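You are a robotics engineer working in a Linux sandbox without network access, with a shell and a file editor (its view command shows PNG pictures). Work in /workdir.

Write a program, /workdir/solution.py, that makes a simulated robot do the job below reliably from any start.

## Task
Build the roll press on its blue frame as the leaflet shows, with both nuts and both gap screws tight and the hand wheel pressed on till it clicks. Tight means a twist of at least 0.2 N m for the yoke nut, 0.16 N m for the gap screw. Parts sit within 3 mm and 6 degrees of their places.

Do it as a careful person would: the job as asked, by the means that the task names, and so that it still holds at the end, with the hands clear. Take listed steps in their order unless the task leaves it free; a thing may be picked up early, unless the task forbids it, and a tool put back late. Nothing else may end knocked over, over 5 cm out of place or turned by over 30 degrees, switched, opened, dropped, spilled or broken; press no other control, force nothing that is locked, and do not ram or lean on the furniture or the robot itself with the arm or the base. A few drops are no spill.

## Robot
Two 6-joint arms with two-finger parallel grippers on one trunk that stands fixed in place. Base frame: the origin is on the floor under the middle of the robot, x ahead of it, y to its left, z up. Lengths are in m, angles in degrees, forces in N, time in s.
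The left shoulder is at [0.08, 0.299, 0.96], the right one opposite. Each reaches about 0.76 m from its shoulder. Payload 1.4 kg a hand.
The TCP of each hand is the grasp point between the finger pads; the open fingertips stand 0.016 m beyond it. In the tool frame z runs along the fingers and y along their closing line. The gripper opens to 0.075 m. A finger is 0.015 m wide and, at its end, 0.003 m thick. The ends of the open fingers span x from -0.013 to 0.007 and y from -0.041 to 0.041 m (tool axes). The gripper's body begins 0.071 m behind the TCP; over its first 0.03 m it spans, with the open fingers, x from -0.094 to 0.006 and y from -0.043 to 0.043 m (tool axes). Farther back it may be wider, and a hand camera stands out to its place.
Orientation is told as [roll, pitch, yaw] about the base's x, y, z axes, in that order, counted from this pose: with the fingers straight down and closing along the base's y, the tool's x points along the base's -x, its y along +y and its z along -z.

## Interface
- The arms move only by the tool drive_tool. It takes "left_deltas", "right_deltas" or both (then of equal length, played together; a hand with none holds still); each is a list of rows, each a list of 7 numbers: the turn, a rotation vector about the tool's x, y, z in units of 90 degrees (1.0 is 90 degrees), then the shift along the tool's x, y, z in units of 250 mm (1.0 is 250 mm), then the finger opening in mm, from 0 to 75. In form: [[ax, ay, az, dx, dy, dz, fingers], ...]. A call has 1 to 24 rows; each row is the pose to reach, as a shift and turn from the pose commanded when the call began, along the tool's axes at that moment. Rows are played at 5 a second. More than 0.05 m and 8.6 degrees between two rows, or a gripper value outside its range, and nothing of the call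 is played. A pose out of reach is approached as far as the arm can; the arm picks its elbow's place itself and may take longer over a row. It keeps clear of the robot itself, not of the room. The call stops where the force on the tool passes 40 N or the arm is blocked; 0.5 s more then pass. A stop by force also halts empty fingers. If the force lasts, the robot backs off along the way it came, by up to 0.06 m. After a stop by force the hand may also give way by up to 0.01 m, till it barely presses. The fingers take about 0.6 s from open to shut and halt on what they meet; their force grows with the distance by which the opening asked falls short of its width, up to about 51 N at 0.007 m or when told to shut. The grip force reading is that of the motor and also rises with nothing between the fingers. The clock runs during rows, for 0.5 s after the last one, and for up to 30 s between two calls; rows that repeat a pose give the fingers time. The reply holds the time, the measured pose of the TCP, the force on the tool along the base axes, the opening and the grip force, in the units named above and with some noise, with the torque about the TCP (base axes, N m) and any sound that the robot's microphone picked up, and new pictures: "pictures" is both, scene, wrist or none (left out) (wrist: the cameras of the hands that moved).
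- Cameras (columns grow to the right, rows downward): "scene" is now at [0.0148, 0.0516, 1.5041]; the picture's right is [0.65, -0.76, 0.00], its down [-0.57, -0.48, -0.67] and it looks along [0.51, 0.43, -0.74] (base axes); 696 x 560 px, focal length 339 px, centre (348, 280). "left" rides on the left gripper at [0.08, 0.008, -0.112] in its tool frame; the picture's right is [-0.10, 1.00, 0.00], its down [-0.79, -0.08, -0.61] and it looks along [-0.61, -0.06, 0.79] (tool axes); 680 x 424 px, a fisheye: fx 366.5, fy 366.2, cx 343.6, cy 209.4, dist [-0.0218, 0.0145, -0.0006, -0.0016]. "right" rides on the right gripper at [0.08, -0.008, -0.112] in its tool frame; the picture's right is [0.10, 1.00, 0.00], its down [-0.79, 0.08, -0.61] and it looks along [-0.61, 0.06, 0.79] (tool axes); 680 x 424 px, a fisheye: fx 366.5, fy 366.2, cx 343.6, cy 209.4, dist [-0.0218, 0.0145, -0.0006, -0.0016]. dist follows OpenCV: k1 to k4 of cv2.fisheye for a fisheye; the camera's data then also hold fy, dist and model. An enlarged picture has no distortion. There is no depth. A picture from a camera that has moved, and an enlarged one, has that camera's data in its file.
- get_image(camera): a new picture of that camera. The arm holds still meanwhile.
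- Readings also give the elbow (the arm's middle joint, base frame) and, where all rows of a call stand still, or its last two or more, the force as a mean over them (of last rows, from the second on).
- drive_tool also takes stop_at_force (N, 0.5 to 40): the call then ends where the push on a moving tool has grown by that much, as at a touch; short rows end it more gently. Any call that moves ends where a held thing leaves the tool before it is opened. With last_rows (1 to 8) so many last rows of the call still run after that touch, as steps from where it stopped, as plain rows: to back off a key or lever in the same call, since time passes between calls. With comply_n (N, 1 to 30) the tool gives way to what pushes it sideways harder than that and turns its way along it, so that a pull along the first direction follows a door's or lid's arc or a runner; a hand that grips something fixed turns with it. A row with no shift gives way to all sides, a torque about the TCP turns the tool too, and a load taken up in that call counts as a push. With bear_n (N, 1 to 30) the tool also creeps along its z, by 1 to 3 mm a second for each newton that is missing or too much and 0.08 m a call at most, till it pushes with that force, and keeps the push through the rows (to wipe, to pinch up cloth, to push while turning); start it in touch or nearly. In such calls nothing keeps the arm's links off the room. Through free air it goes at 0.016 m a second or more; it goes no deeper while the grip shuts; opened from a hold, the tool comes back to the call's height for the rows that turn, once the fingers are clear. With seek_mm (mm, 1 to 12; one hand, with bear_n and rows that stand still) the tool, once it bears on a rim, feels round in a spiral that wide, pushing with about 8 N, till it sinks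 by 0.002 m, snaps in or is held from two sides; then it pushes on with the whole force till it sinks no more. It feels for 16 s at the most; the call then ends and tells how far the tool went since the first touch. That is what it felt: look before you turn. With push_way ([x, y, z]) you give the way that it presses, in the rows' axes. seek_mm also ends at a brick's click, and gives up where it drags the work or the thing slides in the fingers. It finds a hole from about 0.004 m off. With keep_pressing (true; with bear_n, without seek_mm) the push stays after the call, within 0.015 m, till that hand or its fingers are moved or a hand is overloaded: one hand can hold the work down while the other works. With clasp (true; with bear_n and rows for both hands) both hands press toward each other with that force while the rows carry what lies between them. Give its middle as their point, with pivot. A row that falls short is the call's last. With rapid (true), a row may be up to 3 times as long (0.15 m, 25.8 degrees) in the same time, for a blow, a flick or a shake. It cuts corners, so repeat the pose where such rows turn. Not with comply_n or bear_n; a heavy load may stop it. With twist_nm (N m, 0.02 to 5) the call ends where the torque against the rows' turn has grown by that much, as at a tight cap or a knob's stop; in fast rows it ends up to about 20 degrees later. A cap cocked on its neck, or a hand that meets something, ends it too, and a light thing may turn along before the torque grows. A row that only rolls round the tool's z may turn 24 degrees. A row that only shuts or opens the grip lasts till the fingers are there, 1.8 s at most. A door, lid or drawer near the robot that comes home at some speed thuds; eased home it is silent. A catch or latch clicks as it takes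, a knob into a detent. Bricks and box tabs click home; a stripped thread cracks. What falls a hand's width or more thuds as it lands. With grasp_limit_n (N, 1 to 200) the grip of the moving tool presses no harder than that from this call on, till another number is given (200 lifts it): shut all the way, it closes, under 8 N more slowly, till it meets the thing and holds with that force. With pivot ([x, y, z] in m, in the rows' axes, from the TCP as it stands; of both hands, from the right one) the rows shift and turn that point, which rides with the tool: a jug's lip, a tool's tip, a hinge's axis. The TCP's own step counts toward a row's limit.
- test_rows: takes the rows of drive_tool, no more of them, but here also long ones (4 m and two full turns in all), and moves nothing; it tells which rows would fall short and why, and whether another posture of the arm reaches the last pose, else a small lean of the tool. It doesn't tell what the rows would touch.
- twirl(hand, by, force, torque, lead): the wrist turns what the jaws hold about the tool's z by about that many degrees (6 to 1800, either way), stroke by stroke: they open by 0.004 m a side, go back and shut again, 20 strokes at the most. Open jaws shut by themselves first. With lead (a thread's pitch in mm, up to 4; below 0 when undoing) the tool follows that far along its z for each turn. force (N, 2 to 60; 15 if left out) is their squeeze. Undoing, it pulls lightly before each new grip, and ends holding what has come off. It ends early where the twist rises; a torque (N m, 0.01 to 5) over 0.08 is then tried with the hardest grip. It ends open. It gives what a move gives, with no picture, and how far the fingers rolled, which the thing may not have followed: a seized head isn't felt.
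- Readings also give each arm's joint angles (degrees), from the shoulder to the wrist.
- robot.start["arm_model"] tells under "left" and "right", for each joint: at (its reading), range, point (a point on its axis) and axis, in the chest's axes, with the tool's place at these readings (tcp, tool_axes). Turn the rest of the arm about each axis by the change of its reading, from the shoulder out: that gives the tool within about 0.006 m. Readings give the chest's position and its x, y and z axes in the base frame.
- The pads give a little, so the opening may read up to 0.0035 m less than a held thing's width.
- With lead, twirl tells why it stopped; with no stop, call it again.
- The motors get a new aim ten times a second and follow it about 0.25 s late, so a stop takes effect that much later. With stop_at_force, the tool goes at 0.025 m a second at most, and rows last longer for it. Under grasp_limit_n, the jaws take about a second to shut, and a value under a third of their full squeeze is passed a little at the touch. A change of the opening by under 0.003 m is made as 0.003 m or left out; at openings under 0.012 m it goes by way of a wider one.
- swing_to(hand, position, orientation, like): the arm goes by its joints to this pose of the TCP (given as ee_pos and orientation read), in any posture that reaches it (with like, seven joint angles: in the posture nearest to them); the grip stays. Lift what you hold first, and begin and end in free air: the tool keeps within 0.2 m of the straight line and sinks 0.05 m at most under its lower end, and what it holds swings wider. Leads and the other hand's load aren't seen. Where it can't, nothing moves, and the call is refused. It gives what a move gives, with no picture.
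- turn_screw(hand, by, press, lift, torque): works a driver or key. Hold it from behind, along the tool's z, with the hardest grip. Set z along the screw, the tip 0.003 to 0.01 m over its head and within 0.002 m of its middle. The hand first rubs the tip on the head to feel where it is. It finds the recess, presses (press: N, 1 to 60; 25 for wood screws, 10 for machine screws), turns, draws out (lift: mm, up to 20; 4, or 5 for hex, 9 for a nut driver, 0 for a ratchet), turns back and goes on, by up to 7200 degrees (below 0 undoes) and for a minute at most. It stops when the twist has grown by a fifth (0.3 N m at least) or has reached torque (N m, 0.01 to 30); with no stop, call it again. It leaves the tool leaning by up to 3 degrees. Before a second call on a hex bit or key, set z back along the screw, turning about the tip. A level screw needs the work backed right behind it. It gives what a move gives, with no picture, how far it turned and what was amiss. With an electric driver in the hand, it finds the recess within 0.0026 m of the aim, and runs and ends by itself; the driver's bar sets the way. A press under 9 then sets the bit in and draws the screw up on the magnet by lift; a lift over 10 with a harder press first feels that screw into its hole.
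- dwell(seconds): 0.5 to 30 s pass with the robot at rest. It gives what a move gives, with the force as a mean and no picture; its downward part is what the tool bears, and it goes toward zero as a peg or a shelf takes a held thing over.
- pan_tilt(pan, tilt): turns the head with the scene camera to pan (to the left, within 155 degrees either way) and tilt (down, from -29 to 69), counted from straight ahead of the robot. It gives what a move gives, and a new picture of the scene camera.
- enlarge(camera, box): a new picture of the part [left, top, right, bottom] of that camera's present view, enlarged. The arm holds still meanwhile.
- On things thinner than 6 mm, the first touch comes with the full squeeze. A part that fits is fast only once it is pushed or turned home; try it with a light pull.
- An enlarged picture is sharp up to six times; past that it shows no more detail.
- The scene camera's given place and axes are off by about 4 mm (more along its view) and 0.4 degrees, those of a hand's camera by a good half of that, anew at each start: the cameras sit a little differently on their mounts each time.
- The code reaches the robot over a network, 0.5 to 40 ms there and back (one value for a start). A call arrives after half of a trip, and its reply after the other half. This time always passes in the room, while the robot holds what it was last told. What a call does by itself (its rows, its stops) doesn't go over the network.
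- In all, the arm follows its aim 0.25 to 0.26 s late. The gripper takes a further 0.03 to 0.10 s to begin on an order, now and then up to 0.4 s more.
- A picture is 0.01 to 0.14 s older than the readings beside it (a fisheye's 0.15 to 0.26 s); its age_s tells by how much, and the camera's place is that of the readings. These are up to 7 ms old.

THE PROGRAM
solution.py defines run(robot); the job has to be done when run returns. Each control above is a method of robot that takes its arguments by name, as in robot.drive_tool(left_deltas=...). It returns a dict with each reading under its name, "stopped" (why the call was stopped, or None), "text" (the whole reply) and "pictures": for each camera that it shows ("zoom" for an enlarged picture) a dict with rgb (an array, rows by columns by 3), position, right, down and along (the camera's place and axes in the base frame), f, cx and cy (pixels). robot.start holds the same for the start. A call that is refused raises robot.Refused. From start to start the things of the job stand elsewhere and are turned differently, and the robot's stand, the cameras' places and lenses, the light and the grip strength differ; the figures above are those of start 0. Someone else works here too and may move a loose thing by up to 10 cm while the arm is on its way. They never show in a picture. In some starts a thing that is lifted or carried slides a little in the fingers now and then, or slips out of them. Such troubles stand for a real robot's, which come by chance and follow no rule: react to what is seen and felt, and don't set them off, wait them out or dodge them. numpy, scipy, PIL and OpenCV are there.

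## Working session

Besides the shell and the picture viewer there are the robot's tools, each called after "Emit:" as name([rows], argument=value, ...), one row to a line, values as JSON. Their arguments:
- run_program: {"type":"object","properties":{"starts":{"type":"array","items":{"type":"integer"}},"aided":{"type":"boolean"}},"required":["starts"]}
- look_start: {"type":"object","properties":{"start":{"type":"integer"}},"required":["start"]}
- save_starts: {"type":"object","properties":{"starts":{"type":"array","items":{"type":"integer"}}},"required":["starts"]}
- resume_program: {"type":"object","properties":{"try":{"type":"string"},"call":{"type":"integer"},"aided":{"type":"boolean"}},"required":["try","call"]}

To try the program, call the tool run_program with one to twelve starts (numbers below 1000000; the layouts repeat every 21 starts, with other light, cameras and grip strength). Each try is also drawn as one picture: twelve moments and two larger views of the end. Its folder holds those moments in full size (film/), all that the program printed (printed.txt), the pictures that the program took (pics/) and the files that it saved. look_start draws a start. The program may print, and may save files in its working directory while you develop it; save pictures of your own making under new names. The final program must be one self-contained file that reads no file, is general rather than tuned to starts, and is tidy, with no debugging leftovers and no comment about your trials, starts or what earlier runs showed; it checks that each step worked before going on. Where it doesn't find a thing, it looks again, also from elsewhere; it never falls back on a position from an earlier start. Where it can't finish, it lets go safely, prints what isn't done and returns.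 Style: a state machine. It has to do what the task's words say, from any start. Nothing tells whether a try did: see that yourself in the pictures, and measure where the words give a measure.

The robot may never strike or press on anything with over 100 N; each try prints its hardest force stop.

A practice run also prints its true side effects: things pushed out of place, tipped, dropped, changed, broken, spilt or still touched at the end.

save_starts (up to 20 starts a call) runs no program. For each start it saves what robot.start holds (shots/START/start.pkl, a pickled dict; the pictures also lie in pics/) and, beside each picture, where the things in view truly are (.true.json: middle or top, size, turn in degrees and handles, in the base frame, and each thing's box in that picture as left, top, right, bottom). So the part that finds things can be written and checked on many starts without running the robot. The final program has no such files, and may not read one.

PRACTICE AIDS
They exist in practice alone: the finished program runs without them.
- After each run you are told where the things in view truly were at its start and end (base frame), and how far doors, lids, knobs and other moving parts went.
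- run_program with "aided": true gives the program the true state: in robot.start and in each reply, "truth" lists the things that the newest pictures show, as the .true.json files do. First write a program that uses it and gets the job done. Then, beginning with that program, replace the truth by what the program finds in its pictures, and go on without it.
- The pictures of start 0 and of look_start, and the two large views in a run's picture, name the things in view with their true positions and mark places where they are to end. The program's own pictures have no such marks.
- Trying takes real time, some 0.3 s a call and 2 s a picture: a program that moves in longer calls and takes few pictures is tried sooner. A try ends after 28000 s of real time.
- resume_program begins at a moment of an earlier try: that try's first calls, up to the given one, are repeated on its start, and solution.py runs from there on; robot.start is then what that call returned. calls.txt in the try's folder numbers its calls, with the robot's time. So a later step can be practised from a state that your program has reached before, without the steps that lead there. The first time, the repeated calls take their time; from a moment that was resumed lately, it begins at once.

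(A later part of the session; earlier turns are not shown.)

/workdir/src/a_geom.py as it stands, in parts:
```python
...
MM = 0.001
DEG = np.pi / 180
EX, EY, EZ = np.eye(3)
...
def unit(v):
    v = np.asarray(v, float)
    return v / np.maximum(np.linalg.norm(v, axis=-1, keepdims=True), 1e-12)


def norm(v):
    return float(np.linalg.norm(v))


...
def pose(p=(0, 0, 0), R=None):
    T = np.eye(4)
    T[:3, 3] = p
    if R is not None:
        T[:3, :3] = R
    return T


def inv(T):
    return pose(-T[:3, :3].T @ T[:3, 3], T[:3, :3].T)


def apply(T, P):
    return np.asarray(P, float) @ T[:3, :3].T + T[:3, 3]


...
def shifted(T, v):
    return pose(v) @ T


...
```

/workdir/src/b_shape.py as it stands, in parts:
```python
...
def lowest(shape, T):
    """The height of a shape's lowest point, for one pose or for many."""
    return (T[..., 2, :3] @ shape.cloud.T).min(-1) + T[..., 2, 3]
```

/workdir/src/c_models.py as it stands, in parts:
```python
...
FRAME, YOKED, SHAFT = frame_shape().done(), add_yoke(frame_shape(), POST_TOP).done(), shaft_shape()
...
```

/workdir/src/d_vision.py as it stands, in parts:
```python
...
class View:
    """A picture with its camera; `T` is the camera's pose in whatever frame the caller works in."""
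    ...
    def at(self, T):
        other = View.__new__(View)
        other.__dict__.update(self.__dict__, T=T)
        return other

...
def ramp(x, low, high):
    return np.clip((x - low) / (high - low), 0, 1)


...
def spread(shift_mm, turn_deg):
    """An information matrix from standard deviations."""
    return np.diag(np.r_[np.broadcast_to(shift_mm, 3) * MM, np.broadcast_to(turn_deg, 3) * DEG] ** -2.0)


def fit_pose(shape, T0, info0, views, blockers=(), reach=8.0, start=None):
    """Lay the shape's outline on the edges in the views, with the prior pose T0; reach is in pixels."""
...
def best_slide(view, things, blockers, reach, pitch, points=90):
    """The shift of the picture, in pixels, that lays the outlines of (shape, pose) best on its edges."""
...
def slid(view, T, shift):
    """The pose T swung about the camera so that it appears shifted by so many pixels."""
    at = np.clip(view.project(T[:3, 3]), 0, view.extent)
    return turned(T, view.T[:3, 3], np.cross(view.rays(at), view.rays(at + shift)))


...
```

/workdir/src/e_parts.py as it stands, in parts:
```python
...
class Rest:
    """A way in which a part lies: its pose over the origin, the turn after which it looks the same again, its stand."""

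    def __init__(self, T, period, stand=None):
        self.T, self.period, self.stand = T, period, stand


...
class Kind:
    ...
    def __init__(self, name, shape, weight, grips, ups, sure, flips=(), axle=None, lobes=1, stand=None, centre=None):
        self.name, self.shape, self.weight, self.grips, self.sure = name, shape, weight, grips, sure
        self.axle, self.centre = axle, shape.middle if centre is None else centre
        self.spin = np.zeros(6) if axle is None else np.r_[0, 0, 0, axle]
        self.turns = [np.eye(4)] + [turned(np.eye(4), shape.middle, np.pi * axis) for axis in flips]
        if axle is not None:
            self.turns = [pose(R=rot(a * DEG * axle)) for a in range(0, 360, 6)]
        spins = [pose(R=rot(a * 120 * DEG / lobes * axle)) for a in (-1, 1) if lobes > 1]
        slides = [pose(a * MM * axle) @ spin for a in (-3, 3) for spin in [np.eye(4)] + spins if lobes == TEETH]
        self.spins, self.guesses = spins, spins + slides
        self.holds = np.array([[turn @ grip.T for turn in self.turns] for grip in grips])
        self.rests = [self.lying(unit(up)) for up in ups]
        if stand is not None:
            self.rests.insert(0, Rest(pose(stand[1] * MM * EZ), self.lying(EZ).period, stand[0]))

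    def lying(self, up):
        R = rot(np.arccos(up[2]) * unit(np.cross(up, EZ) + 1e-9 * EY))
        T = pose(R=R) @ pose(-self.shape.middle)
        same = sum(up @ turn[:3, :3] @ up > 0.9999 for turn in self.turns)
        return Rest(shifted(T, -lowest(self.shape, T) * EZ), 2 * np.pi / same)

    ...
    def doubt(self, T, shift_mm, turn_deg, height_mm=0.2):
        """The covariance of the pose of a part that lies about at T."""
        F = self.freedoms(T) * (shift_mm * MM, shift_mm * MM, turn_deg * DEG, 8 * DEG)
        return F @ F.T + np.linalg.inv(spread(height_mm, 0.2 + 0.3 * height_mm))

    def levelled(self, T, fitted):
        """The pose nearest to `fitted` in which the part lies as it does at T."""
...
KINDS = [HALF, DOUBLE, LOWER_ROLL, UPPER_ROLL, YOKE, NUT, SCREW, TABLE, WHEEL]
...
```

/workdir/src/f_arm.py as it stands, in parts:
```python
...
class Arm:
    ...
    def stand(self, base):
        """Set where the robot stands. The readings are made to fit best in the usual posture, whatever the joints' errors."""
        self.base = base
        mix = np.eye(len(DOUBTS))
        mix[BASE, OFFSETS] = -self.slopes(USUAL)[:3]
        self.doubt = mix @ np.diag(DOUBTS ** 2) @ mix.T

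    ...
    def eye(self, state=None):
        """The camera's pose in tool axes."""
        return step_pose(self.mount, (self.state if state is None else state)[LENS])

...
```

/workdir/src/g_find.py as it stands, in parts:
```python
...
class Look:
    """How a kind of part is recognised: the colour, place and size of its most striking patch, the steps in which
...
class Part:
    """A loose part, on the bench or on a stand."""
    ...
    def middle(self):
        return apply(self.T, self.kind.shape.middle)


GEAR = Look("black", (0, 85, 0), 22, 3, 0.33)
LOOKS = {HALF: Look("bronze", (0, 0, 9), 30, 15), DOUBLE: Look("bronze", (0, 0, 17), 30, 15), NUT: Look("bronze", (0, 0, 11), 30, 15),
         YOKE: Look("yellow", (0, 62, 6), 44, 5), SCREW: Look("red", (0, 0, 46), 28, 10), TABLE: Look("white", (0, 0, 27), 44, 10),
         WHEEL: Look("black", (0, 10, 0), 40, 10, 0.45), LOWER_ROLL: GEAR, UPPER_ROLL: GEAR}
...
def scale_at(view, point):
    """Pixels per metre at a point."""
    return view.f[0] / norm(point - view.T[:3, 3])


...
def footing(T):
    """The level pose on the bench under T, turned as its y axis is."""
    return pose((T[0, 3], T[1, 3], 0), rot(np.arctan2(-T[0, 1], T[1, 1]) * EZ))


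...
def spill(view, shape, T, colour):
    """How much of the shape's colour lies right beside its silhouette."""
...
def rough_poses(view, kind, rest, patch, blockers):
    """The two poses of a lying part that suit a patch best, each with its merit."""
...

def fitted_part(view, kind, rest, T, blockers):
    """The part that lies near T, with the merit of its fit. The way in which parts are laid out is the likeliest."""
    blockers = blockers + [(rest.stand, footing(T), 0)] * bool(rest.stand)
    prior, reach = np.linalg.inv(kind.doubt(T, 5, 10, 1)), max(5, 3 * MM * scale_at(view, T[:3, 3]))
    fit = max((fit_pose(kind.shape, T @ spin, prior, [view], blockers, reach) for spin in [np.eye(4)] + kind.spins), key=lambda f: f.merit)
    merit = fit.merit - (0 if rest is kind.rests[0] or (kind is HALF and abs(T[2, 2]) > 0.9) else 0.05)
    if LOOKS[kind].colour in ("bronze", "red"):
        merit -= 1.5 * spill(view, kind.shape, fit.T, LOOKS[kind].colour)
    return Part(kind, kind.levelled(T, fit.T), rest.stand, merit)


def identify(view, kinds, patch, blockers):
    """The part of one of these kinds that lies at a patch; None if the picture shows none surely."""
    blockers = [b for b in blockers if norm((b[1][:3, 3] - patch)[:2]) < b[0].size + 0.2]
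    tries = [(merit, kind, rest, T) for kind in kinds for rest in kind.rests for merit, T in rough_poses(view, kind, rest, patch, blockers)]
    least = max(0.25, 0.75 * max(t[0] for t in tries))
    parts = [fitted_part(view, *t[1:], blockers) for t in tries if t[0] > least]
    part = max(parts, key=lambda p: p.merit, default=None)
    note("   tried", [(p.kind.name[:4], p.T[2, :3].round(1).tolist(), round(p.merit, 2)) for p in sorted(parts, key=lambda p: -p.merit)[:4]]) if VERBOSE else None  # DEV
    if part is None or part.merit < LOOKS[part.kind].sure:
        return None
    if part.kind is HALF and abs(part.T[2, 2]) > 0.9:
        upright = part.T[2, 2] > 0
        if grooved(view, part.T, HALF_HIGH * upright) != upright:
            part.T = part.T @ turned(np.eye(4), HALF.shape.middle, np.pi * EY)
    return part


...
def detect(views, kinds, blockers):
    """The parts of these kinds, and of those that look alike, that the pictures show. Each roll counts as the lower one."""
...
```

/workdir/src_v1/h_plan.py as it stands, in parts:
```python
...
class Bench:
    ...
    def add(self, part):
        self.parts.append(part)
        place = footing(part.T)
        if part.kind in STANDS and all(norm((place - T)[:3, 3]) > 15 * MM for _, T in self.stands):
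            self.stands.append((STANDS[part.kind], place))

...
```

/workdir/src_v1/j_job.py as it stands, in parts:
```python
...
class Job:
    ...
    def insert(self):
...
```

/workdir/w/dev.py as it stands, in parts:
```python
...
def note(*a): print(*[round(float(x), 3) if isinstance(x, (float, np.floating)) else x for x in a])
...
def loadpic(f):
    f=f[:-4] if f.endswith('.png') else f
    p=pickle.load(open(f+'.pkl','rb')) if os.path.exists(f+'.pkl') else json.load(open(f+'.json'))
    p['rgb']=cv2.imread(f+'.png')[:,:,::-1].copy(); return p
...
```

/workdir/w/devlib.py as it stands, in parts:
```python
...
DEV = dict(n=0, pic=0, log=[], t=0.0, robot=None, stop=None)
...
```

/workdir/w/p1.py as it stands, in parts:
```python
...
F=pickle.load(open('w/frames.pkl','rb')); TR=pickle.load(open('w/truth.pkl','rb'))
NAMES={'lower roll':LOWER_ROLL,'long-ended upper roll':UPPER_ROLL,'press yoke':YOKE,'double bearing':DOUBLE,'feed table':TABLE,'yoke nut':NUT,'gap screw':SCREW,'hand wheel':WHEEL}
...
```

```bash
cd /workdir; export OMP_NUM_THREADS=1; ls -d runs/013_start* | tr '\n' ' '
cat > w/t9.py <<'EOF'
exec(open('/workdir/w/p1.py').read().split("if __name__")[0])
def scene(s):
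    d=f'runs/013_start{s}/'
    V=[View(loadpic(d+f'tile{k}')) for k in range(8)]
    T=F[s%21]; sh,m=best_slide(V[5],[(FRAME,T)],[],40,2); T=slid(V[5],T,sh)
    fit=fit_pose(FRAME,T,spread(10,(.5,.5,2)),[V[5],V[1],V[6],V[2]],[],8)
    return [v.at(inv(fit.T)@v.told) for v in V],fit,pickle.load(open(d+'truth.pkl','rb'))
if __name__=='__main__':
  for s in map(int,sys.argv[1:]):
    V,fit,truth=scene(s); t0=time.time()
    D=detect(V,KINDS,[(FRAME,np.eye(4),1*MM)])
    print(s,'frame',round(fit.share,2),'time',round(time.time()-t0,1),len(D))
    out=[]; used=set(); tk=lambda t:(lambda k: LOWER_ROLL if k in ROLLS else k)(NAMES.get(t['name'],HALF))
    for p in D:
        c=apply(F[s%21],p.middle()); m=[t for t in truth if norm(c[:2]-t['centre'][:2])<.02]
        if m: used.add(id(m[0]))
        ok=m and tk(m[0]) is p.kind and (p.kind is not HALF or abs(p.T[2,2]-np.cos(m[0]['tilt']*DEG))<.1) and (p.kind is HALF or p.stand or p.T[2,2]>.9)
        if not ok and truth or p.merit<.55: out.append(f"{p.kind.name}:{p.merit:.2f}"+('' if ok else f' !WRONG {p.T[:3,3]} up{p.T[2,:3]}'))
    print('  ',', '.join(out),'| missing',[t['name'] for t in truth if id(t) not in used],flush=True)
EOF
python3 w/t9.py $(ls -d runs/013_start* | sed 's/.*start//')
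```

```text
runs/013_start1 runs/013_start2 runs/013_start21 runs/013_start25 runs/013_start32 runs/013_start47 runs/013_start55 runs/013_start70 runs/013_start8 runs/013_start9 1 frame 0.77 time 56.0 16
    | missing ['double bearing']
2 frame 0.76 time 57.7 16
   lower roll:0.51, lower roll:0.50 | missing []
21 frame 0.79 time 55.9 16
   lower roll:0.52, lower roll:0.34 !WRONG [-0.19  0.4   0.03] up[-0.1   0.    0.99] | missing ['lower roll']
25 frame 0.81 time 53.6 17
   lower roll:0.40 !WRONG [0.23 0.16 0.03] up[-0.06  0.    1.  ] | missing []
32 frame 0.82 time 53.7 17
   half bearing:0.52 !WRONG [-0.19 -0.18  0.02] up[-0.  0. -1.], lower roll:0.49 !WRONG [-0.08  0.3   0.02] up[-0.1  -0.01  0.99], lower roll:0.36 !WRONG [-0.12  0.35  0.03] up[-0.11  0.    0.99] | missing []
47 frame 0.82 time 54.2 17
   lower roll:0.42 !WRONG [0.23 0.04 0.03] up[0.19 0.   0.98] | missing []
55 frame 0.82 time 52.9 17
   lower roll:0.38 !WRONG [0.26 0.04 0.03] up[-0.12  0.    0.99] | missing []
70 frame 0.81 time 55.0 16
   lower roll:0.54 | missing []
8 frame 0.81 time 42.3 17
   lower roll:0.50, lower roll:0.40 !WRONG [0.25 0.19 0.03] up[-0.13  0.    0.99], lower roll:0.35 !WRONG [-0.13  0.35  0.03] up[0.03 0.   1.  ] | missing ['lower roll']
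9 frame 0.82 time 46.5 17
   lower roll:0.55 !WRONG [-0.1   0.33  0.03] up[-0.07  0.    1.  ], lower roll:0.54 !WRONG [-0.17  0.33  0.03] up[-0.07  0.    1.  ], gap screw:0.52 !WRONG [-0.   -0.35  0.  ] up[0. 0. 1.], lower roll:0.33 !WRONG [0.28 0.15 0.03] up[-0.04  0.    1.  ] | missing []
```

```bash
cd /workdir; export OMP_NUM_THREADS=1
python3 - <<'EOF'
s=open('src/g_find.py').read()
old=s[s.index("def fitted_part"):s.index("    note(\"   tried\"")]
new='''def fitted_part(view, kind, rest, T, blockers):
    """The part that lies near T, with the merit of its fit."""
    blockers = blockers + [(rest.stand, footing(T), 0)] * bool(rest.stand)
    prior, reach = np.linalg.inv(kind.doubt(T, 5, 10, 1)), max(5, 3 * MM * scale_at(view, T[:3, 3]))
    fit = max((fit_pose(kind.shape, T @ spin, prior, [view], blockers, reach) for spin in [np.eye(4)] + kind.spins), key=lambda f: f.merit)
    merit = fit.merit - 0.05 * (not rest.usual)
    if LOOKS[kind].colour in ("bronze", "red"):
        merit -= 1.5 * spill(view, kind.shape, fit.T, LOOKS[kind].colour)
    if rest.stand:
        note("    green", kind.name, round(spill(view, kind.shape, fit.T, "green"), 2), round(merit, 2), T[:2, 3]) if VERBOSE else None  # DEV
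        merit += 0.3 * ramp(spill(view, kind.shape, fit.T, "green"), 0.01, 0.08) - 0.2
    return Part(kind, kind.levelled(T, fit.T), rest.stand, merit)


def identify(view, kinds, patch, blockers):
    """The part of one of these kinds that lies at a patch; None if the picture shows none surely."""
    blockers = [b for b in blockers if norm((b[1][:3, 3] - patch)[:2]) < b[0].size + 0.2]
    parts, least = [], 0.25
    for usual in (True, False):
        if all(part.merit < LOOKS[part.kind].sure + 0.2 for part in parts):
            tries = [(merit, kind, rest, T) for kind in kinds for rest in kind.rests if rest.usual == usual
                     for merit, T in rough_poses(view, kind, rest, patch, blockers)]
            least = max([least] + [0.75 * t[0] for t in tries])
            parts += [fitted_part(view, *t[1:], blockers) for t in tries if t[0] > least]
    part = max(parts, key=lambda p: p.merit, default=None)
'''
s=s.replace(old,new)
s=s.replace('GEAR = Look("black", (0, 85, 0), 22, 3, 0.33)','GEAR = Look("black", (0, 85, 0), 22, 3, 0.38)')
open('src/g_find.py','w').write(s)
s=open('src/e_parts.py').read()
s=s.replace('''    """A way in which a part lies: its pose over the origin, the turn after which it looks the same again, its stand."""

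    def __init__(self, T, period, stand=None):
        self.T, self.period, self.stand = T, period, stand
''','''    """A way in which a part lies: its pose over the origin, the turn after which it looks the same again, its stand,
    and whether parts are laid out so."""

    def __init__(self, T, period, stand, usual):
        self.T, self.period, self.stand, self.usual = T, period, stand, usual
''')
s=s.replace('''        self.rests = [self.lying(unit(up)) for up in ups]
        if stand is not None:
            self.rests.insert(0, Rest(pose(stand[1] * MM * EZ), self.lying(EZ).period, stand[0]))

    def lying(self, up):''','''        self.rests = [self.lying(unit(up), stand is None and abs(up[2]) == 1) for up in ups]
        if stand is not None:
            self.rests.insert(0, Rest(pose(stand[1] * MM * EZ), self.lying(EZ, True).period, stand[0], True))

    def lying(self, up, usual):''')
s=s.replace("return Rest(shifted(T, -lowest(self.shape, T) * EZ), 2 * np.pi / same)","return Rest(shifted(T, -lowest(self.shape, T) * EZ), 2 * np.pi / same, None, usual)")
open('src/e_parts.py','w').write(s)
EOF
cat > w/t61.py <<'EOF'
exec(open('/workdir/w/t9.py').read().split("\nif __name__")[0])
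VERBOSE=True
for s in map(int,sys.argv[1:]):
    V,fit,truth=scene(s); t0=time.time()
    D=detect(V,KINDS,[(FRAME,np.eye(4),1*MM)]); print(time.time()-t0)
    for p in D: print(p.kind.name,round(p.merit,2),p.middle()*1000,p.T[2,:3])
    print([(t['name'],apply(inv(F[s%21]),t['centre'])[:2].round(3).tolist()) for t in truth if 'bear' in t['name']])
EOF
python3 w/t61.py 1 25 | cut -c1-200
```

```text
   tried [('feed', [-0.0, 0.0, -1.0], np.float64(0.49)), ('feed', [0.0, 0.0, 1.0], np.float64(0.4)), ('feed', [-0.0, 0.0, -1.0], np.float64(0.39)), ('feed', [0.0, 0.0, 1.0], np.float64(0.31))]
   tried [('feed', [0.0, 0.0, 1.0], np.float64(0.33)), ('feed', [0.9, 0.0, 0.4], np.float64(0.3)), ('feed', [-0.0, 0.0, -1.0], np.float64(0.23)), ('feed', [0.0, 0.0, 1.0], np.float64(0.2))]
   tried [('feed', [0.0, 0.0, 1.0], np.float64(0.93))]
   tried [('feed', [0.0, 0.0, 1.0], np.float64(0.82)), ('feed', [0.0, 0.0, 1.0], np.float64(0.81))]
   tried [('feed', [-0.0, 0.0, -1.0], np.float64(0.35)), ('feed', [-0.0, 1.0, 0.2], np.float64(0.31)), ('feed', [0.0, 0.0, 1.0], np.float64(0.25)), ('feed', [0.0, 0.0, 1.0], np.float64(0.24))]
   tried [('feed', [-0.0, 0.0, -1.0], np.float64(0.38)), ('feed', [0.0, 0.0, 1.0], np.float64(0.35)), ('feed', [-0.0, 0.0, -1.0], np.float64(0.33)), ('feed', [0.9, 0.0, 0.4], np.float64(0.33))]
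   tried [('feed', [-0.0, 0.0, -1.0], np.float64(0.38)), ('feed', [0.0, 0.0, 1.0], np.float64(0.35)), ('feed', [-0.0, 0.0, -1.0], np.float64(0.34)), ('feed', [0.9, 0.0, 0.4], np.float64(0.33))]
   tried [('feed', [-0.0, 0.0, -1.0], np.float64(0.36)), ('feed', [0.0, 0.0, 1.0], np.float64(0.34)), ('feed', [-0.0, 1.0, 0.2], np.float64(0.32)), ('feed', [0.0, 0.0, 1.0], np.float64(0.2))]
   tried [('feed', [-0.0, 0.0, -1.0], np.float64(0.49)), ('feed', [0.0, 0.0, 1.0], np.float64(0.39)), ('feed', [0.0, 0.0, 1.0], np.float64(0.31)), ('feed', [-0.0, 1.0, 0.2], np.float64(0.29))]
   tried []
   tried []
   tried []
   tried [('yoke', [0.0, 0.0, 1.0], np.float64(0.82))]
   tried []
   tried []
   tried []
   tried []
   tried []
   tried []
   tried []
   tried []
   tried []
   tried [('yoke', [0.0, 0.0, 1.0], np.float64(0.16))]
   tried []
   tried []
   tried []
    green hand wheel 0.1 0.26 [-0.13  0.31]
    green hand wheel 0.09 0.29 [-0.13  0.3 ]
   tried [('hand', [0.0, 0.0, 1.0], np.float64(0.39)), ('hand', [-0.1, 0.0, 1.0], np.float64(0.36)), ('hand', [-0.1, 0.0, 1.0], np.float64(0.22)), ('hand', [0.0, 0.0, 1.0], np.float64(0.19))]
    green hand wheel 0.07 0.27 [-0.2   0.29]
    green hand wheel 0.09 0.26 [-0.2   0.29]
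   tried [('hand', [-0.1, 0.0, 1.0], np.float64(0.36)), ('hand', [0.0, 0.0, 1.0], np.float64(0.35)), ('hand', [0.0, -0.7, 0.7], np.float64(0.2)), ('hand', [-0.0, 0.0, 1.0], np.float64(0.2))]
    green hand wheel 0.2 0.36 [-0.12  0.17]
    green hand wheel 0.2 0.34 [-0.1   0.17]
   tried [('hand', [-0.2, 0.0, 1.0], np.float64(0.46)), ('hand', [0.1, 0.0, 1.0], np.float64(0.44)), ('hand', [-0.2, 0.0, 1.0], np.float64(0.28)), ('hand', [-0.1, 0.0, 1.0], np.float64(0.27))]
    green hand wheel 0.26 0.17 [-0.11  0.25]
    green hand wheel 0.3 0.24 [-0.14  0.22]
   tried [('hand', [-0.2, 0.0, 1.0], np.float64(0.34)), ('hand', [-0.1, 0.0, 1.0], np.float64(0.27)), ('hand', [0.1, -0.7, 0.7], np.float64(0.26)), ('hand', [0.1, -0.7, 0.7], np.float64(0.22))]
    green hand wheel 0.53 0.75 [-0.05 -0.2 ]
   tried [('hand', [0.1, 0.0, 1.0], np.float64(0.85))]
   tried []
   tried []
    green hand wheel 0.19 0.21 [-0.21  0.24]
    green hand wheel 0.14 0.17 [-0.2   0.22]
   tried [('hand', [-0.2, 0.0, 1.0], np.float64(0.31)), ('hand', [0.1, 0.0, 1.0], np.float64(0.27)), ('hand', [0.1, 0.0, 1.0], np.float64(0.15)), ('hand', [0.1, -0.7, 0.7], np.float64(0.13))]
    green hand wheel 0.26 0.15 [-0.12  0.25]
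    green hand wheel 0.3 0.21 [-0.14  0.22]
   tried [('hand', [0.2, 0.0, 1.0], np.float64(0.31)), ('hand', [0.0, -0.7, 0.7], np.float64(0.31)), ('hand', [0.1, -0.7, 0.7], np.float64(0.3)), ('hand', [0.1, 0.0, 1.0], np.float64(0.25))]
    green hand wheel 0.52 0.74 [-0.05 -0.2 ]
   tried [('hand', [0.1, 0.0, 1.0], np.float64(0.84))]
    green hand wheel 0.09 0.25 [-0.2   0.29]
    green hand wheel 0.08 0.26 [-0.2   0.29]
   tried [('hand', [-0.0, 0.0, 1.0], np.float64(0.36)), ('hand', [-0.1, 0.0, 1.0], np.float64(0.35)), ('hand', [0.0, 0.0, 1.0], np.float64(0.2)), ('hand', [0.0, 0.0, 1.0], np.float64(0.18))]
   tried [('doub', [0.0, 0.0, 1.0], np.float64(0.85)), ('half', [0.0, 0.0, 1.0], np.float64(0.36)), ('half', [-0.0, 0.0, -1.0], np.float64(0.24)), ('half', [-0.0, 0.0, -1.0], np.float64(0.0))]
   tried [('half', [0.0, 0.0, 1.0], np.float64(0.87)), ('half', [-0.0, 0.0, -1.0], np.float64(0.75))]
   tried [('yoke', [0.0, 0.0, 1.0], np.float64(0.91)), ('yoke', [-0.0, 0.0, -1.0], np.float64(0.71))]
   tried [('doub', [0.0, 0.0, 1.0], np.float64(0.89)), ('doub', [0.0, 0.0, 1.0], np.float64(0.88)), ('half', [0.0, 0.0, 1.0], np.float64(0.52)), ('half', [-0.0, 0.0, -1.0], np.float64(0.49))]
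   tried [('half', [-0.0, 0.0, -1.0], np.float64(0.78)), ('half', [0.0, 0.0, 1.0], np.float64(0.64))]
   tried [('yoke', [0.0, 0.0, 1.0], np.float64(0.87)), ('yoke', [-0.0, 0.0, -1.0], np.float64(0.57))]
   tried [('half', [-0.0, 0.0, -1.0], np.float64(0.78)), ('half', [-0.0, 0.0, -1.0], np.float64(0.51)), ('half', [0.0, 0.0, 1.0], np.float64(0.49)), ('half', [0.0, 0.0, 1.0], np.float64(0.42))]
   tried [('half', [0.0, 0.0, 1.0], np.float64(0.85)), ('half', [-0.0, 0.0, -1.0], np.float64(0.77))]
   tried [('yoke', [0.0, 0.0, 1.0], np.float64(0.18)), ('half', [-0.0, 0.0, -1.0], np.float64(0.17)), ('yoke', [1.0, 0.0, 0.0], np.float64(0.09)), ('yoke', [1.0, 0.0, 0.0], np.float64(0.07))]
   tried [('half', [-0.0, 0.0, -1.0], np.float64(0.17)), ('yoke', [0.0, 0.0, 1.0], np.float64(0.14)), ('yoke', [1.0, 0.0, 0.0], np.float64(0.09)), ('yoke', [1.0, 0.0, 0.0], np.float64(0.07))]
   tried [('doub', [0.0, 0.0, 1.0], np.float64(-0.14)), ('doub', [0.0, 0.0, 1.0], np.float64(-0.16)), ('doub', [-0.0, 1.0, 0.0], np.float64(-0.19)), ('doub', [1.0, 0.0, 0.0], np.float64(-0.22))]
    green gap screw 0.42 0.75 [-0.02 -0.34]
   tried [('gap ', [0.0, 0.0, 1.0], np.float64(0.85))]
    green gap screw 0.44 0.75 [-0.03 -0.28]
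   tried [('gap ', [0.0, 0.0, 1.0], np.float64(0.85))]
    green lower roll 0.13 0.58 [-0.09  0.23]
    green lower roll 0.12 0.52 [-0.09  0.23]
   tried [('lowe', [-0.1, 0.0, 1.0], np.float64(0.68)), ('lowe', [0.1, 0.0, 1.0], np.float64(0.62))]
    green lower roll 0.2 0.25 [-0.18  0.23]
    green lower roll 0.19 0.22 [-0.17  0.23]
   tried [('lowe', [0.0, 0.0, 1.0], np.float64(0.35)), ('lowe', [0.1, 0.0, 1.0], np.float64(0.32)), ('lowe', [0.1, -0.0, 1.0], np.float64(0.18)), ('lowe', [-0.1, -0.0, 1.0], np.float64(0.17))]
    green lower roll 0.21 0.58 [-0.16  0.21]
    green lower roll 0.2 0.56 [-0.15  0.21]
   tried [('lowe', [-0.1, 0.0, 1.0], np.float64(0.68)), ('lowe', [0.1, 0.0, 1.0], np.float64(0.66))]
   tried []
    green lower roll 0.25 0.2 [-0.19  0.25]
    green lower roll 0.16 0.24 [-0.2   0.25]
   tried [('lowe', [-0.1, 0.0, 1.0], np.float64(0.34)), ('lowe', [0.1, 0.0, 1.0], np.float64(0.3)), ('lowe', [-0.1, -0.0, 1.0], np.float64(0.18)), ('lowe', [0.1, -0.0, 1.0], np.float64(0.14))]
    green lower roll 0.2 0.18 [-0.09  0.17]
    green lower roll 0.22 0.18 [-0.08  0.17]
   tried [('lowe', [-0.0, 0.0, 1.0], np.float64(0.28)), ('lowe', [0.1, 0.0, 1.0], np.float64(0.28)), ('lowe', [-0.1, -0.0, 1.0], np.float64(0.12)), ('lowe', [0.1, -0.0, 1.0], np.float64(0.12))]
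    green lower roll 0.18 0.15 [-0.17  0.15]
    green lower roll 0.23 0.17 [-0.15  0.16]
   tried [('lowe', [0.0, 0.0, 1.0], np.float64(0.27)), ('lowe', [0.0, 0.0, 1.0], np.float64(0.25)), ('lowe', [0.1, -0.0, 1.0], np.float64(0.15)), ('lowe', [0.1, -0.0, 1.0], np.float64(0.11))]
    green lower roll 0.26 0.22 [-0.11  0.28]
    green lower roll 0.26 0.24 [-0.11  0.28]
   tried [('lowe', [0.0, 0.0, 1.0], np.float64(0.34)), ('lowe', [-0.0, 0.0, 1.0], np.float64(0.32)), ('lowe', [0.0, -0.0, 1.0], np.float64(0.17)), ('lowe', [0.0, -0.0, 1.0], np.float64(0.15))]
   tried []
   tried []
   tried []
   tried []
    green lower roll 0.21 0.21 [-0.11  0.28]
    green lower roll 0.21 0.23 [-0.11  0.28]
   tried [('lowe', [0.1, 0.0, 1.0], np.float64(0.33)), ('lowe', [-0.0, 0.0, 1.0], np.float64(0.31)), ('lowe', [0.1, -0.0, 1.0], np.float64(0.16)), ('lowe', [-0.0, -0.0, 1.0], np.float64(0.14))]
   tried []
    green lower roll 0.17 0.17 [-0.17  0.15]
    green lower roll 0.18 0.16 [-0.19  0.31]
   tried [('lowe', [-0.1, 0.0, 1.0], np.float64(0.27)), ('lowe', [-0.1, 0.0, 1.0], np.float64(0.26)), ('lowe', [0.0, -0.0, 1.0], np.float64(0.11)), ('lowe', [-0.2, -0.0, 1.0], np.float64(0.1))]
    green lower roll 0.21 0.19 [-0.09  0.17]
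    green lower roll 0.16 0.18 [-0.08  0.17]
   tried [('lowe', [0.1, 0.0, 1.0], np.float64(0.29)), ('lowe', [-0.1, 0.0, 1.0], np.float64(0.28)), ('lowe', [-0.1, -0.0, 1.0], np.float64(0.15)), ('lowe', [-0.1, -0.0, 1.0], np.float64(0.12))]
   tried []
    green lower roll 0.52 0.14 [-0.04 -0.37]
    green lower roll 0.64 0.19 [-0.03 -0.36]
   tried [('lowe', [-0.1, 0.0, 1.0], np.float64(0.29)), ('lowe', [-0.1, 0.0, 1.0], np.float64(0.24)), ('lowe', [0.2, -0.0, 1.0], np.float64(0.14)), ('lowe', [-0.2, -0.0, 1.0], np.float64(0.14))]
    green lower roll 0.17 0.24 [-0.17  0.23]
    green lower roll 0.16 0.24 [-0.13  0.07]
   tried [('lowe', [0.1, 0.0, 1.0], np.float64(0.34)), ('lowe', [0.1, 0.0, 1.0], np.float64(0.34)), ('lowe', [0.1, -0.0, 1.0], np.float64(0.21)), ('lowe', [0.1, -0.0, 1.0], np.float64(0.2))]
41.810757875442505
feed table 0.93 [  72.13 -257.39   18.4 ] [0. 0. 1.]
yoke nut 0.91 [-163.15 -338.97    9.  ] [0. 0. 1.]
double bearing 0.89 [-193.34  -38.28   17.15] [0. 0. 1.]
half bearing 0.87 [-118.13   80.43    9.  ] [0. 0. 1.]
yoke nut 0.87 [-199.62 -198.66    9.  ] [0. 0. 1.]
gap screw 0.85 [ -22.75 -341.95   30.5 ] [0. 0. 1.]
half bearing 0.85 [-115.42    0.27    9.  ] [0. 0. 1.]
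gap screw 0.85 [ -26.03 -282.07   30.5 ] [0. 0. 1.]
double bearing 0.85 [-125.28  -80.96   17.15] [0. 0. 1.]
hand wheel 0.85 [ -50.54 -183.08   36.  ] [0.06 0.   1.  ]
hand wheel 0.84 [ -50.47 -183.1    36.  ] [0.06 0.   1.  ]
yoke 0.82 [ 47.91 254.14   6.  ] [0. 0. 1.]
feed table 0.82 [ 141.4  -261.78   18.4 ] [0. 0. 1.]
half bearing 0.78 [-195.89  -90.84    9.  ] [-0.  0. -1.]
half bearing 0.78 [-134.02 -212.13    9.  ] [-0.  0. -1.]
lower roll 0.68 [-156.94  213.96   30.99] [-0.08  0.    1.  ]
lower roll 0.68 [-87.54 232.43  30.99] [-0.09  0.    1.  ]
hand wheel 0.46 [-109.85  152.57   36.  ] [-0.16  0.    0.99]
[('half bearing', [-0.129, 0.077]), ('double bearing', [-0.135, -0.085]), ('half bearing', [-0.206, -0.096]), ('half bearing', [-0.125, -0.004]), ('double bearing', [-0.203, -0.043]), ('half bearing',
   tried [('feed', [-0.0, 0.0, -1.0], np.float64(0.42)), ('feed', [0.0, 0.0, 1.0], np.float64(0.4)), ('feed', [-0.0, 0.0, -1.0], np.float64(0.37)), ('feed', [-0.0, 1.0, 0.2], np.float64(0.36))]
   tried [('feed', [-0.0, 0.0, -1.0], np.float64(0.26)), ('feed', [-0.0, 1.0, 0.2], np.float64(0.26)), ('feed', [0.0, 0.0, 1.0], np.float64(0.22)), ('feed', [0.0, 0.0, 1.0], np.float64(0.21))]
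   tried [('feed', [0.0, 0.0, 1.0], np.float64(0.71)), ('feed', [0.0, 0.0, 1.0], np.float64(0.71)), ('feed', [-0.0, 0.0, -1.0], np.float64(0.24))]
   tried [('feed', [0.0, 0.0, 1.0], np.float64(0.76)), ('feed', [0.0, 0.0, 1.0], np.float64(0.37)), ('feed', [-0.0, 0.0, -1.0], np.float64(0.29))]
   tried [('feed', [-0.0, 0.0, -1.0], np.float64(0.38)), ('feed', [-0.0, 1.0, 0.2], np.float64(0.35)), ('feed', [0.0, 0.0, 1.0], np.float64(0.29)), ('feed', [-0.0, 0.0, -1.0], np.float64(0.29))]
   tried [('feed', [-0.0, 0.0, -1.0], np.float64(0.26)), ('feed', [-0.0, 1.0, 0.2], np.float64(0.26)), ('feed', [0.9, 0.0, 0.4], np.float64(0.22)), ('feed', [0.0, 0.0, 1.0], np.float64(0.21))]
   tried [('feed', [-0.0, 0.0, -1.0], np.float64(0.26)), ('feed', [0.0, 0.0, 1.0], np.float64(0.25)), ('feed', [0.9, 0.0, 0.4], np.float64(0.24)), ('feed', [-0.0, 1.0, 0.2], np.float64(0.23))]
   tried [('yoke', [0.0, 0.0, 1.0], np.float64(0.9))]
   tried []
   tried []
   tried []
   tried []
   tried []
   tried []
   tried []
   tried []
   tried []
   tried []
   tried []
   tried []
    green hand wheel 0.11 0.23 [-0.11  0.35]
   tried [('hand', [0.1, 0.0, 1.0], np.float64(0.33)), ('hand', [0.1, 0.0, 1.0], np.float64(0.18))]
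    green hand wheel 0.1 0.21 [-0.18  0.33]
    green hand wheel 0.09 0.22 [-0.18  0.33]
   tried [('hand', [-0.2, 0.0, 1.0], np.float64(0.32)), ('hand', [-0.2, 0.0, 1.0], np.float64(0.31)), ('hand', [-0.0, 0.0, 1.0], np.float64(0.15)), ('hand', [-0.2, 0.0, 1.0], np.float64(0.14))]
    green hand wheel 0.28 0.16 [-0.13  0.28]
    green hand wheel 0.29 0.17 [-0.13  0.29]
   tried [('hand', [0.1, -0.7, 0.7], np.float64(0.27)), ('hand', [0.1, 0.0, 1.0], np.float64(0.27)), ('hand', [0.1, 0.0, 1.0], np.float64(0.26)), ('hand', [0.1, -0.7, 0.7], np.float64(0.15))]
    green hand wheel 0.55 0.78 [-0.09 -0.17]
   tried [('hand', [0.1, 0.0, 1.0], np.float64(0.88))]
    green hand wheel 0.22 0.22 [-0.11  0.21]
    green hand wheel 0.21 0.16 [-0.11  0.2 ]
   tried [('hand', [0.0, 0.0, 1.0], np.float64(0.32)), ('hand', [-0.0, 0.0, 1.0], np.float64(0.26)), ('hand', [0.0, 0.0, 1.0], np.float64(0.16)), ('hand', [0.1, -0.7, 0.7], np.float64(0.14))]
   tried []
    green hand wheel 0.36 0.13 [-0.15  0.21]
    green hand wheel 0.3 0.14 [-0.16  0.21]
   tried [('hand', [0.2, 0.0, 1.0], np.float64(0.24)), ('hand', [-0.1, 0.0, 1.0], np.float64(0.23)), ('hand', [0.1, -0.7, 0.7], np.float64(0.16)), ('hand', [0.1, -0.7, 0.7], np.float64(0.12))]
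   tried []
   tried []
    green hand wheel 0.34 0.11 [-0.16  0.21]
    green hand wheel 0.26 0.14 [-0.15  0.21]
   tried [('hand', [-0.2, 0.0, 1.0], np.float64(0.24)), ('hand', [-0.0, 0.0, 1.0], np.float64(0.21)), ('hand', [0.1, -0.7, 0.7], np.float64(0.15)), ('hand', [0.1, -0.7, 0.7], np.float64(0.15))]
    green hand wheel 0.22 0.24 [-0.11  0.21]
    green hand wheel 0.21 0.15 [-0.11  0.2 ]
   tried [('hand', [-0.1, 0.0, 1.0], np.float64(0.34)), ('hand', [-0.0, 0.0, 1.0], np.float64(0.25)), ('hand', [0.0, 0.0, 1.0], np.float64(0.15)), ('hand', [0.1, -0.7, 0.7], np.float64(0.15))]
   tried []
    green hand wheel 0.27 0.17 [-0.13  0.28]
    green hand wheel 0.28 0.22 [-0.13  0.29]
   tried [('hand', [0.1, 0.0, 1.0], np.float64(0.32)), ('hand', [0.1, 0.0, 1.0], np.float64(0.27)), ('hand', [0.1, -0.7, 0.7], np.float64(0.2)), ('hand', [0.1, 0.0, 1.0], np.float64(0.13))]
   tried [('yoke', [0.0, 0.0, 1.0], np.float64(0.91)), ('yoke', [-0.0, 0.0, -1.0], np.float64(0.66))]
   tried [('half', [0.0, 0.0, 1.0], np.float64(0.91)), ('half', [-0.0, 0.0, -1.0], np.float64(0.9)), ('doub', [0.0, 0.0, 1.0], np.float64(0.47)), ('yoke', [0.0, 0.0, 1.0], np.float64(-0.5))]
   tried [('half', [-0.0, 0.0, -1.0], np.float64(0.78)), ('half', [0.0, 0.0, 1.0], np.float64(0.43))]
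   tried [('doub', [0.0, 0.0, 1.0], np.float64(0.81)), ('doub', [0.0, 0.0, 1.0], np.float64(0.78)), ('half', [0.0, 0.0, 1.0], np.float64(0.15)), ('half', [-0.0, 0.0, -1.0], np.float64(0.13))]
   tried [('yoke', [0.0, 0.0, 1.0], np.float64(0.91)), ('yoke', [-0.0, 0.0, -1.0], np.float64(0.68))]
   tried [('doub', [0.0, 0.0, 1.0], np.float64(0.87)), ('half', [0.0, 0.0, 1.0], np.float64(0.36)), ('half', [-0.0, 0.0, -1.0], np.float64(0.09))]
   tried [('half', [0.0, 0.0, 1.0], np.float64(0.87)), ('half', [-0.0, 0.0, -1.0], np.float64(0.85)), ('doub', [0.0, 0.0, 1.0], np.float64(0.49))]
   tried [('half', [-0.0, 0.0, -1.0], np.float64(0.76)), ('half', [0.0, 0.0, 1.0], np.float64(0.65)), ('yoke', [0.0, 0.0, 1.0], np.float64(-0.6)), ('yoke', [-0.0, -0.0, -1.0], np.float64(-0.69))]
   tried [('half', [1.0, 0.0, 0.0], np.float64(0.12)), ('half', [-0.0, 0.0, -1.0], np.float64(0.09)), ('half', [0.0, 0.0, 1.0], np.float64(0.07)), ('half', [0.0, 0.0, 1.0], np.float64(0.07))]
   tried [('half', [-0.0, 0.0, -1.0], np.float64(0.2)), ('yoke', [1.0, 0.0, 0.0], np.float64(0.06)), ('yoke', [0.0, 0.0, 1.0], np.float64(0.05)), ('yoke', [1.0, -0.0, 0.0], np.float64(-0.01))]
   tried [('half', [-0.0, 0.0, -1.0], np.float64(0.11)), ('half', [-0.0, 1.0, 0.0], np.float64(-0.01)), ('yoke', [1.0, 0.0, 0.0], np.float64(-0.13)), ('yoke', [0.0, 0.0, 1.0], np.float64(-0.16))]
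    green gap screw 0.43 0.64 [-0.   -0.36]
   tried [('gap ', [0.0, 0.0, 1.0], np.float64(0.74))]
    green gap screw 0.44 0.71 [-0.   -0.42]
   tried [('gap ', [0.0, 0.0, 1.0], np.float64(0.81))]
    green lower roll 0.17 0.59 [-0.08  0.27]
    green lower roll 0.17 0.41 [-0.09  0.27]
   tried [('lowe', [-0.1, 0.0, 1.0], np.float64(0.69)), ('lowe', [-0.1, 0.0, 1.0], np.float64(0.51))]
    green lower roll 0.27 0.57 [-0.15  0.26]
    green lower roll 0.2 0.38 [-0.16  0.25]
   tried [('lowe', [-0.1, 0.0, 1.0], np.float64(0.67)), ('lowe', [-0.1, 0.0, 1.0], np.float64(0.48))]
    green lower roll 0.32 0.15 [-0.08  0.2 ]
    green lower roll 0.37 0.13 [-0.09  0.21]
   tried [('lowe', [-0.2, 0.0, 1.0], np.float64(0.25)), ('lowe', [-0.2, 0.0, 1.0], np.float64(0.23)), ('lowe', [-0.0, -0.0, 1.0], np.float64(0.14)), ('lowe', [-0.1, -0.0, 1.0], np.float64(0.1))]
    green lower roll 0.3 0.19 [-0.16  0.19]
    green lower roll 0.22 0.21 [-0.17  0.19]
   tried [('lowe', [0.1, 0.0, 1.0], np.float64(0.31)), ('lowe', [0.1, 0.0, 1.0], np.float64(0.29)), ('lowe', [0.1, -0.0, 1.0], np.float64(0.13)), ('lowe', [0.1, -0.0, 1.0], np.float64(0.13))]
    green lower roll 0.29 0.21 [-0.09  0.29]
    green lower roll 0.23 0.19 [-0.08  0.29]
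   tried [('lowe', [-0.1, 0.0, 1.0], np.float64(0.31)), ('lowe', [-0.0, 0.0, 1.0], np.float64(0.29)), ('lowe', [-0.1, -0.0, 1.0], np.float64(0.19)), ('lowe', [0.2, -0.0, 1.0], np.float64(0.16))]
    green lower roll 0.24 0.26 [-0.18  0.28]
    green lower roll 0.23 0.28 [-0.18  0.28]
   tried [('lowe', [0.1, 0.0, 1.0], np.float64(0.38)), ('lowe', [0.1, 0.0, 1.0], np.float64(0.36)), ('lowe', [0.1, -0.0, 1.0], np.float64(0.22)), ('lowe', [-0.0, -0.0, 1.0], np.float64(0.17))]
   tried []
    green lower roll 0.0 0.26 [ 0.21 -0.01]
    green lower roll 0.0 0.25 [ 0.21 -0.01]
   tried [('lowe', [-0.1, 0.0, 1.0], np.float64(0.06)), ('lowe', [-0.1, 0.0, 1.0], np.float64(0.05))]
    green lower roll 0.36 0.23 [-0.1   0.16]
    green lower roll 0.28 0.2 [-0.09  0.32]
   tried [('lowe', [-0.2, 0.0, 1.0], np.float64(0.33)), ('lowe', [0.0, 0.0, 1.0], np.float64(0.3)), ('lowe', [0.1, -0.0, 1.0], np.float64(0.19)), ('lowe', [0.1, -0.0, 1.0], np.float64(0.16))]
   tried []
   tried []
    green lower roll 0.22 0.25 [-0.16  0.31]
    green lower roll 0.24 0.21 [-0.18  0.31]
   tried [('lowe', [-0.1, 0.0, 1.0], np.float64(0.35)), ('lowe', [-0.2, 0.0, 1.0], np.float64(0.31)), ('lowe', [0.0, -0.0, 1.0], np.float64(0.16)), ('lowe', [-0.1, -0.0, 1.0], np.float64(0.13))]
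   tried []
   tried []
   tried []
    green lower roll 0.39 0.21 [-0.16  0.31]
    green lower roll 0.33 0.24 [-0.18  0.3 ]
   tried [('lowe', [0.1, 0.0, 1.0], np.float64(0.34)), ('lowe', [-0.2, 0.0, 1.0], np.float64(0.31)), ('lowe', [-0.1, -0.0, 1.0], np.float64(0.22)), ('lowe', [-0.1, -0.0, 1.0], np.float64(0.18))]
   tried []
   tried []
    green lower roll 0.26 0.22 [-0.16  0.28]
    green lower roll 0.25 0.21 [-0.17  0.28]
   tried [('lowe', [0.1, 0.0, 1.0], np.float64(0.32)), ('lowe', [-0.2, 0.0, 1.0], np.float64(0.31)), ('lowe', [-0.1, -0.0, 1.0], np.float64(0.17)), ('lowe', [0.1, -0.0, 1.0], np.float64(0.16))]
    green lower roll 0.21 0.19 [-0.06  0.13]
    green lower roll 0.25 0.21 [-0.09  0.29]
   tried [('lowe', [-0.0, 0.0, 1.0], np.float64(0.31)), ('lowe', [0.0, 0.0, 1.0], np.float64(0.29)), ('lowe', [-0.1, -0.0, 1.0], np.float64(0.16)), ('lowe', [0.0, -0.0, 1.0], np.float64(0.14))]
   tried []
    green lower roll 0.0 0.4 [0.23 0.16]
    green lower roll 0.0 0.37 [0.24 0.16]
   tried [('lowe', [0.2, -0.0, 1.0], np.float64(0.34)), ('lowe', [-0.0, -0.0, 1.0], np.float64(0.33)), ('lowe', [-0.1, 0.0, 1.0], np.float64(0.2)), ('lowe', [0.0, 0.0, 1.0], np.float64(0.17))]
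    green lower roll 0.45 0.14 [-0.07 -0.34]
   tried [('lowe', [0.1, 0.0, 1.0], np.float64(0.24)), ('lowe', [0.1, -0.0, 1.0], np.float64(0.08)), ('lowe', [-0.1, -0.0, 1.0], np.float64(0.08))]
   tried []
    green lower roll 0.46 0.18 [-0.11  0.38]
    green lower roll 0.47 0.18 [-0.1   0.37]
   tried [('lowe', [-0.0, 0.0, 1.0], np.float64(0.28)), ('lowe', [-0.1, 0.0, 1.0], np.float64(0.28)), ('lowe', [-0.0, -0.0, 1.0], np.float64(0.12)), ('lowe', [-0.1, -0.0, 1.0], np.float64(0.12))]
45.60736393928528
yoke nut 0.91 [-144.86 -291.11    9.  ] [0. 0. 1.]
half bearing 0.91 [-152.57  129.82    9.  ] [0. 0. 1.]
yoke nut 0.91 [ -38.4 -282.     9. ] [0. 0. 1.]
yoke 0.9 [119.41 162.77   6.  ] [0. 0. 1.]
hand wheel 0.88 [ -90.68 -154.94   36.  ] [0.08 0.   1.  ]
half bearing 0.87 [-109.58   39.69    9.  ] [0. 0. 1.]
double bearing 0.87 [-182.92  -41.36   17.15] [0. 0. 1.]
double bearing 0.81 [-167.08 -109.71   17.15] [0. 0. 1.]
gap screw 0.81 [  -2.5 -423.3   30.5] [0. 0. 1.]
half bearing 0.78 [-158.91 -341.13    9.  ] [-0.  0. -1.]
half bearing 0.76 [-163.49 -226.02    9.  ] [-0.  0. -1.]
feed table 0.76 [  -3.44 -208.26   18.4 ] [0. 0. 1.]
gap screw 0.74 [  -4.92 -363.57   30.5 ] [0. 0. 1.]
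feed table 0.71 [ 120.78 -193.77   18.4 ] [0. 0. 1.]
lower roll 0.69 [-76.94 271.28  30.99] [-0.08  0.    1.  ]
lower roll 0.67 [-148.09  260.55   30.99] [-0.08  0.    1.  ]
[('half bearing', [-0.155, 0.128]), ('double bearing', [-0.185, -0.043]), ('half bearing', [-0.163, -0.228]), ('half bearing', [-0.111, 0.037]), ('double bearing', [-0.168, -0.112]), ('half bearing', 
```

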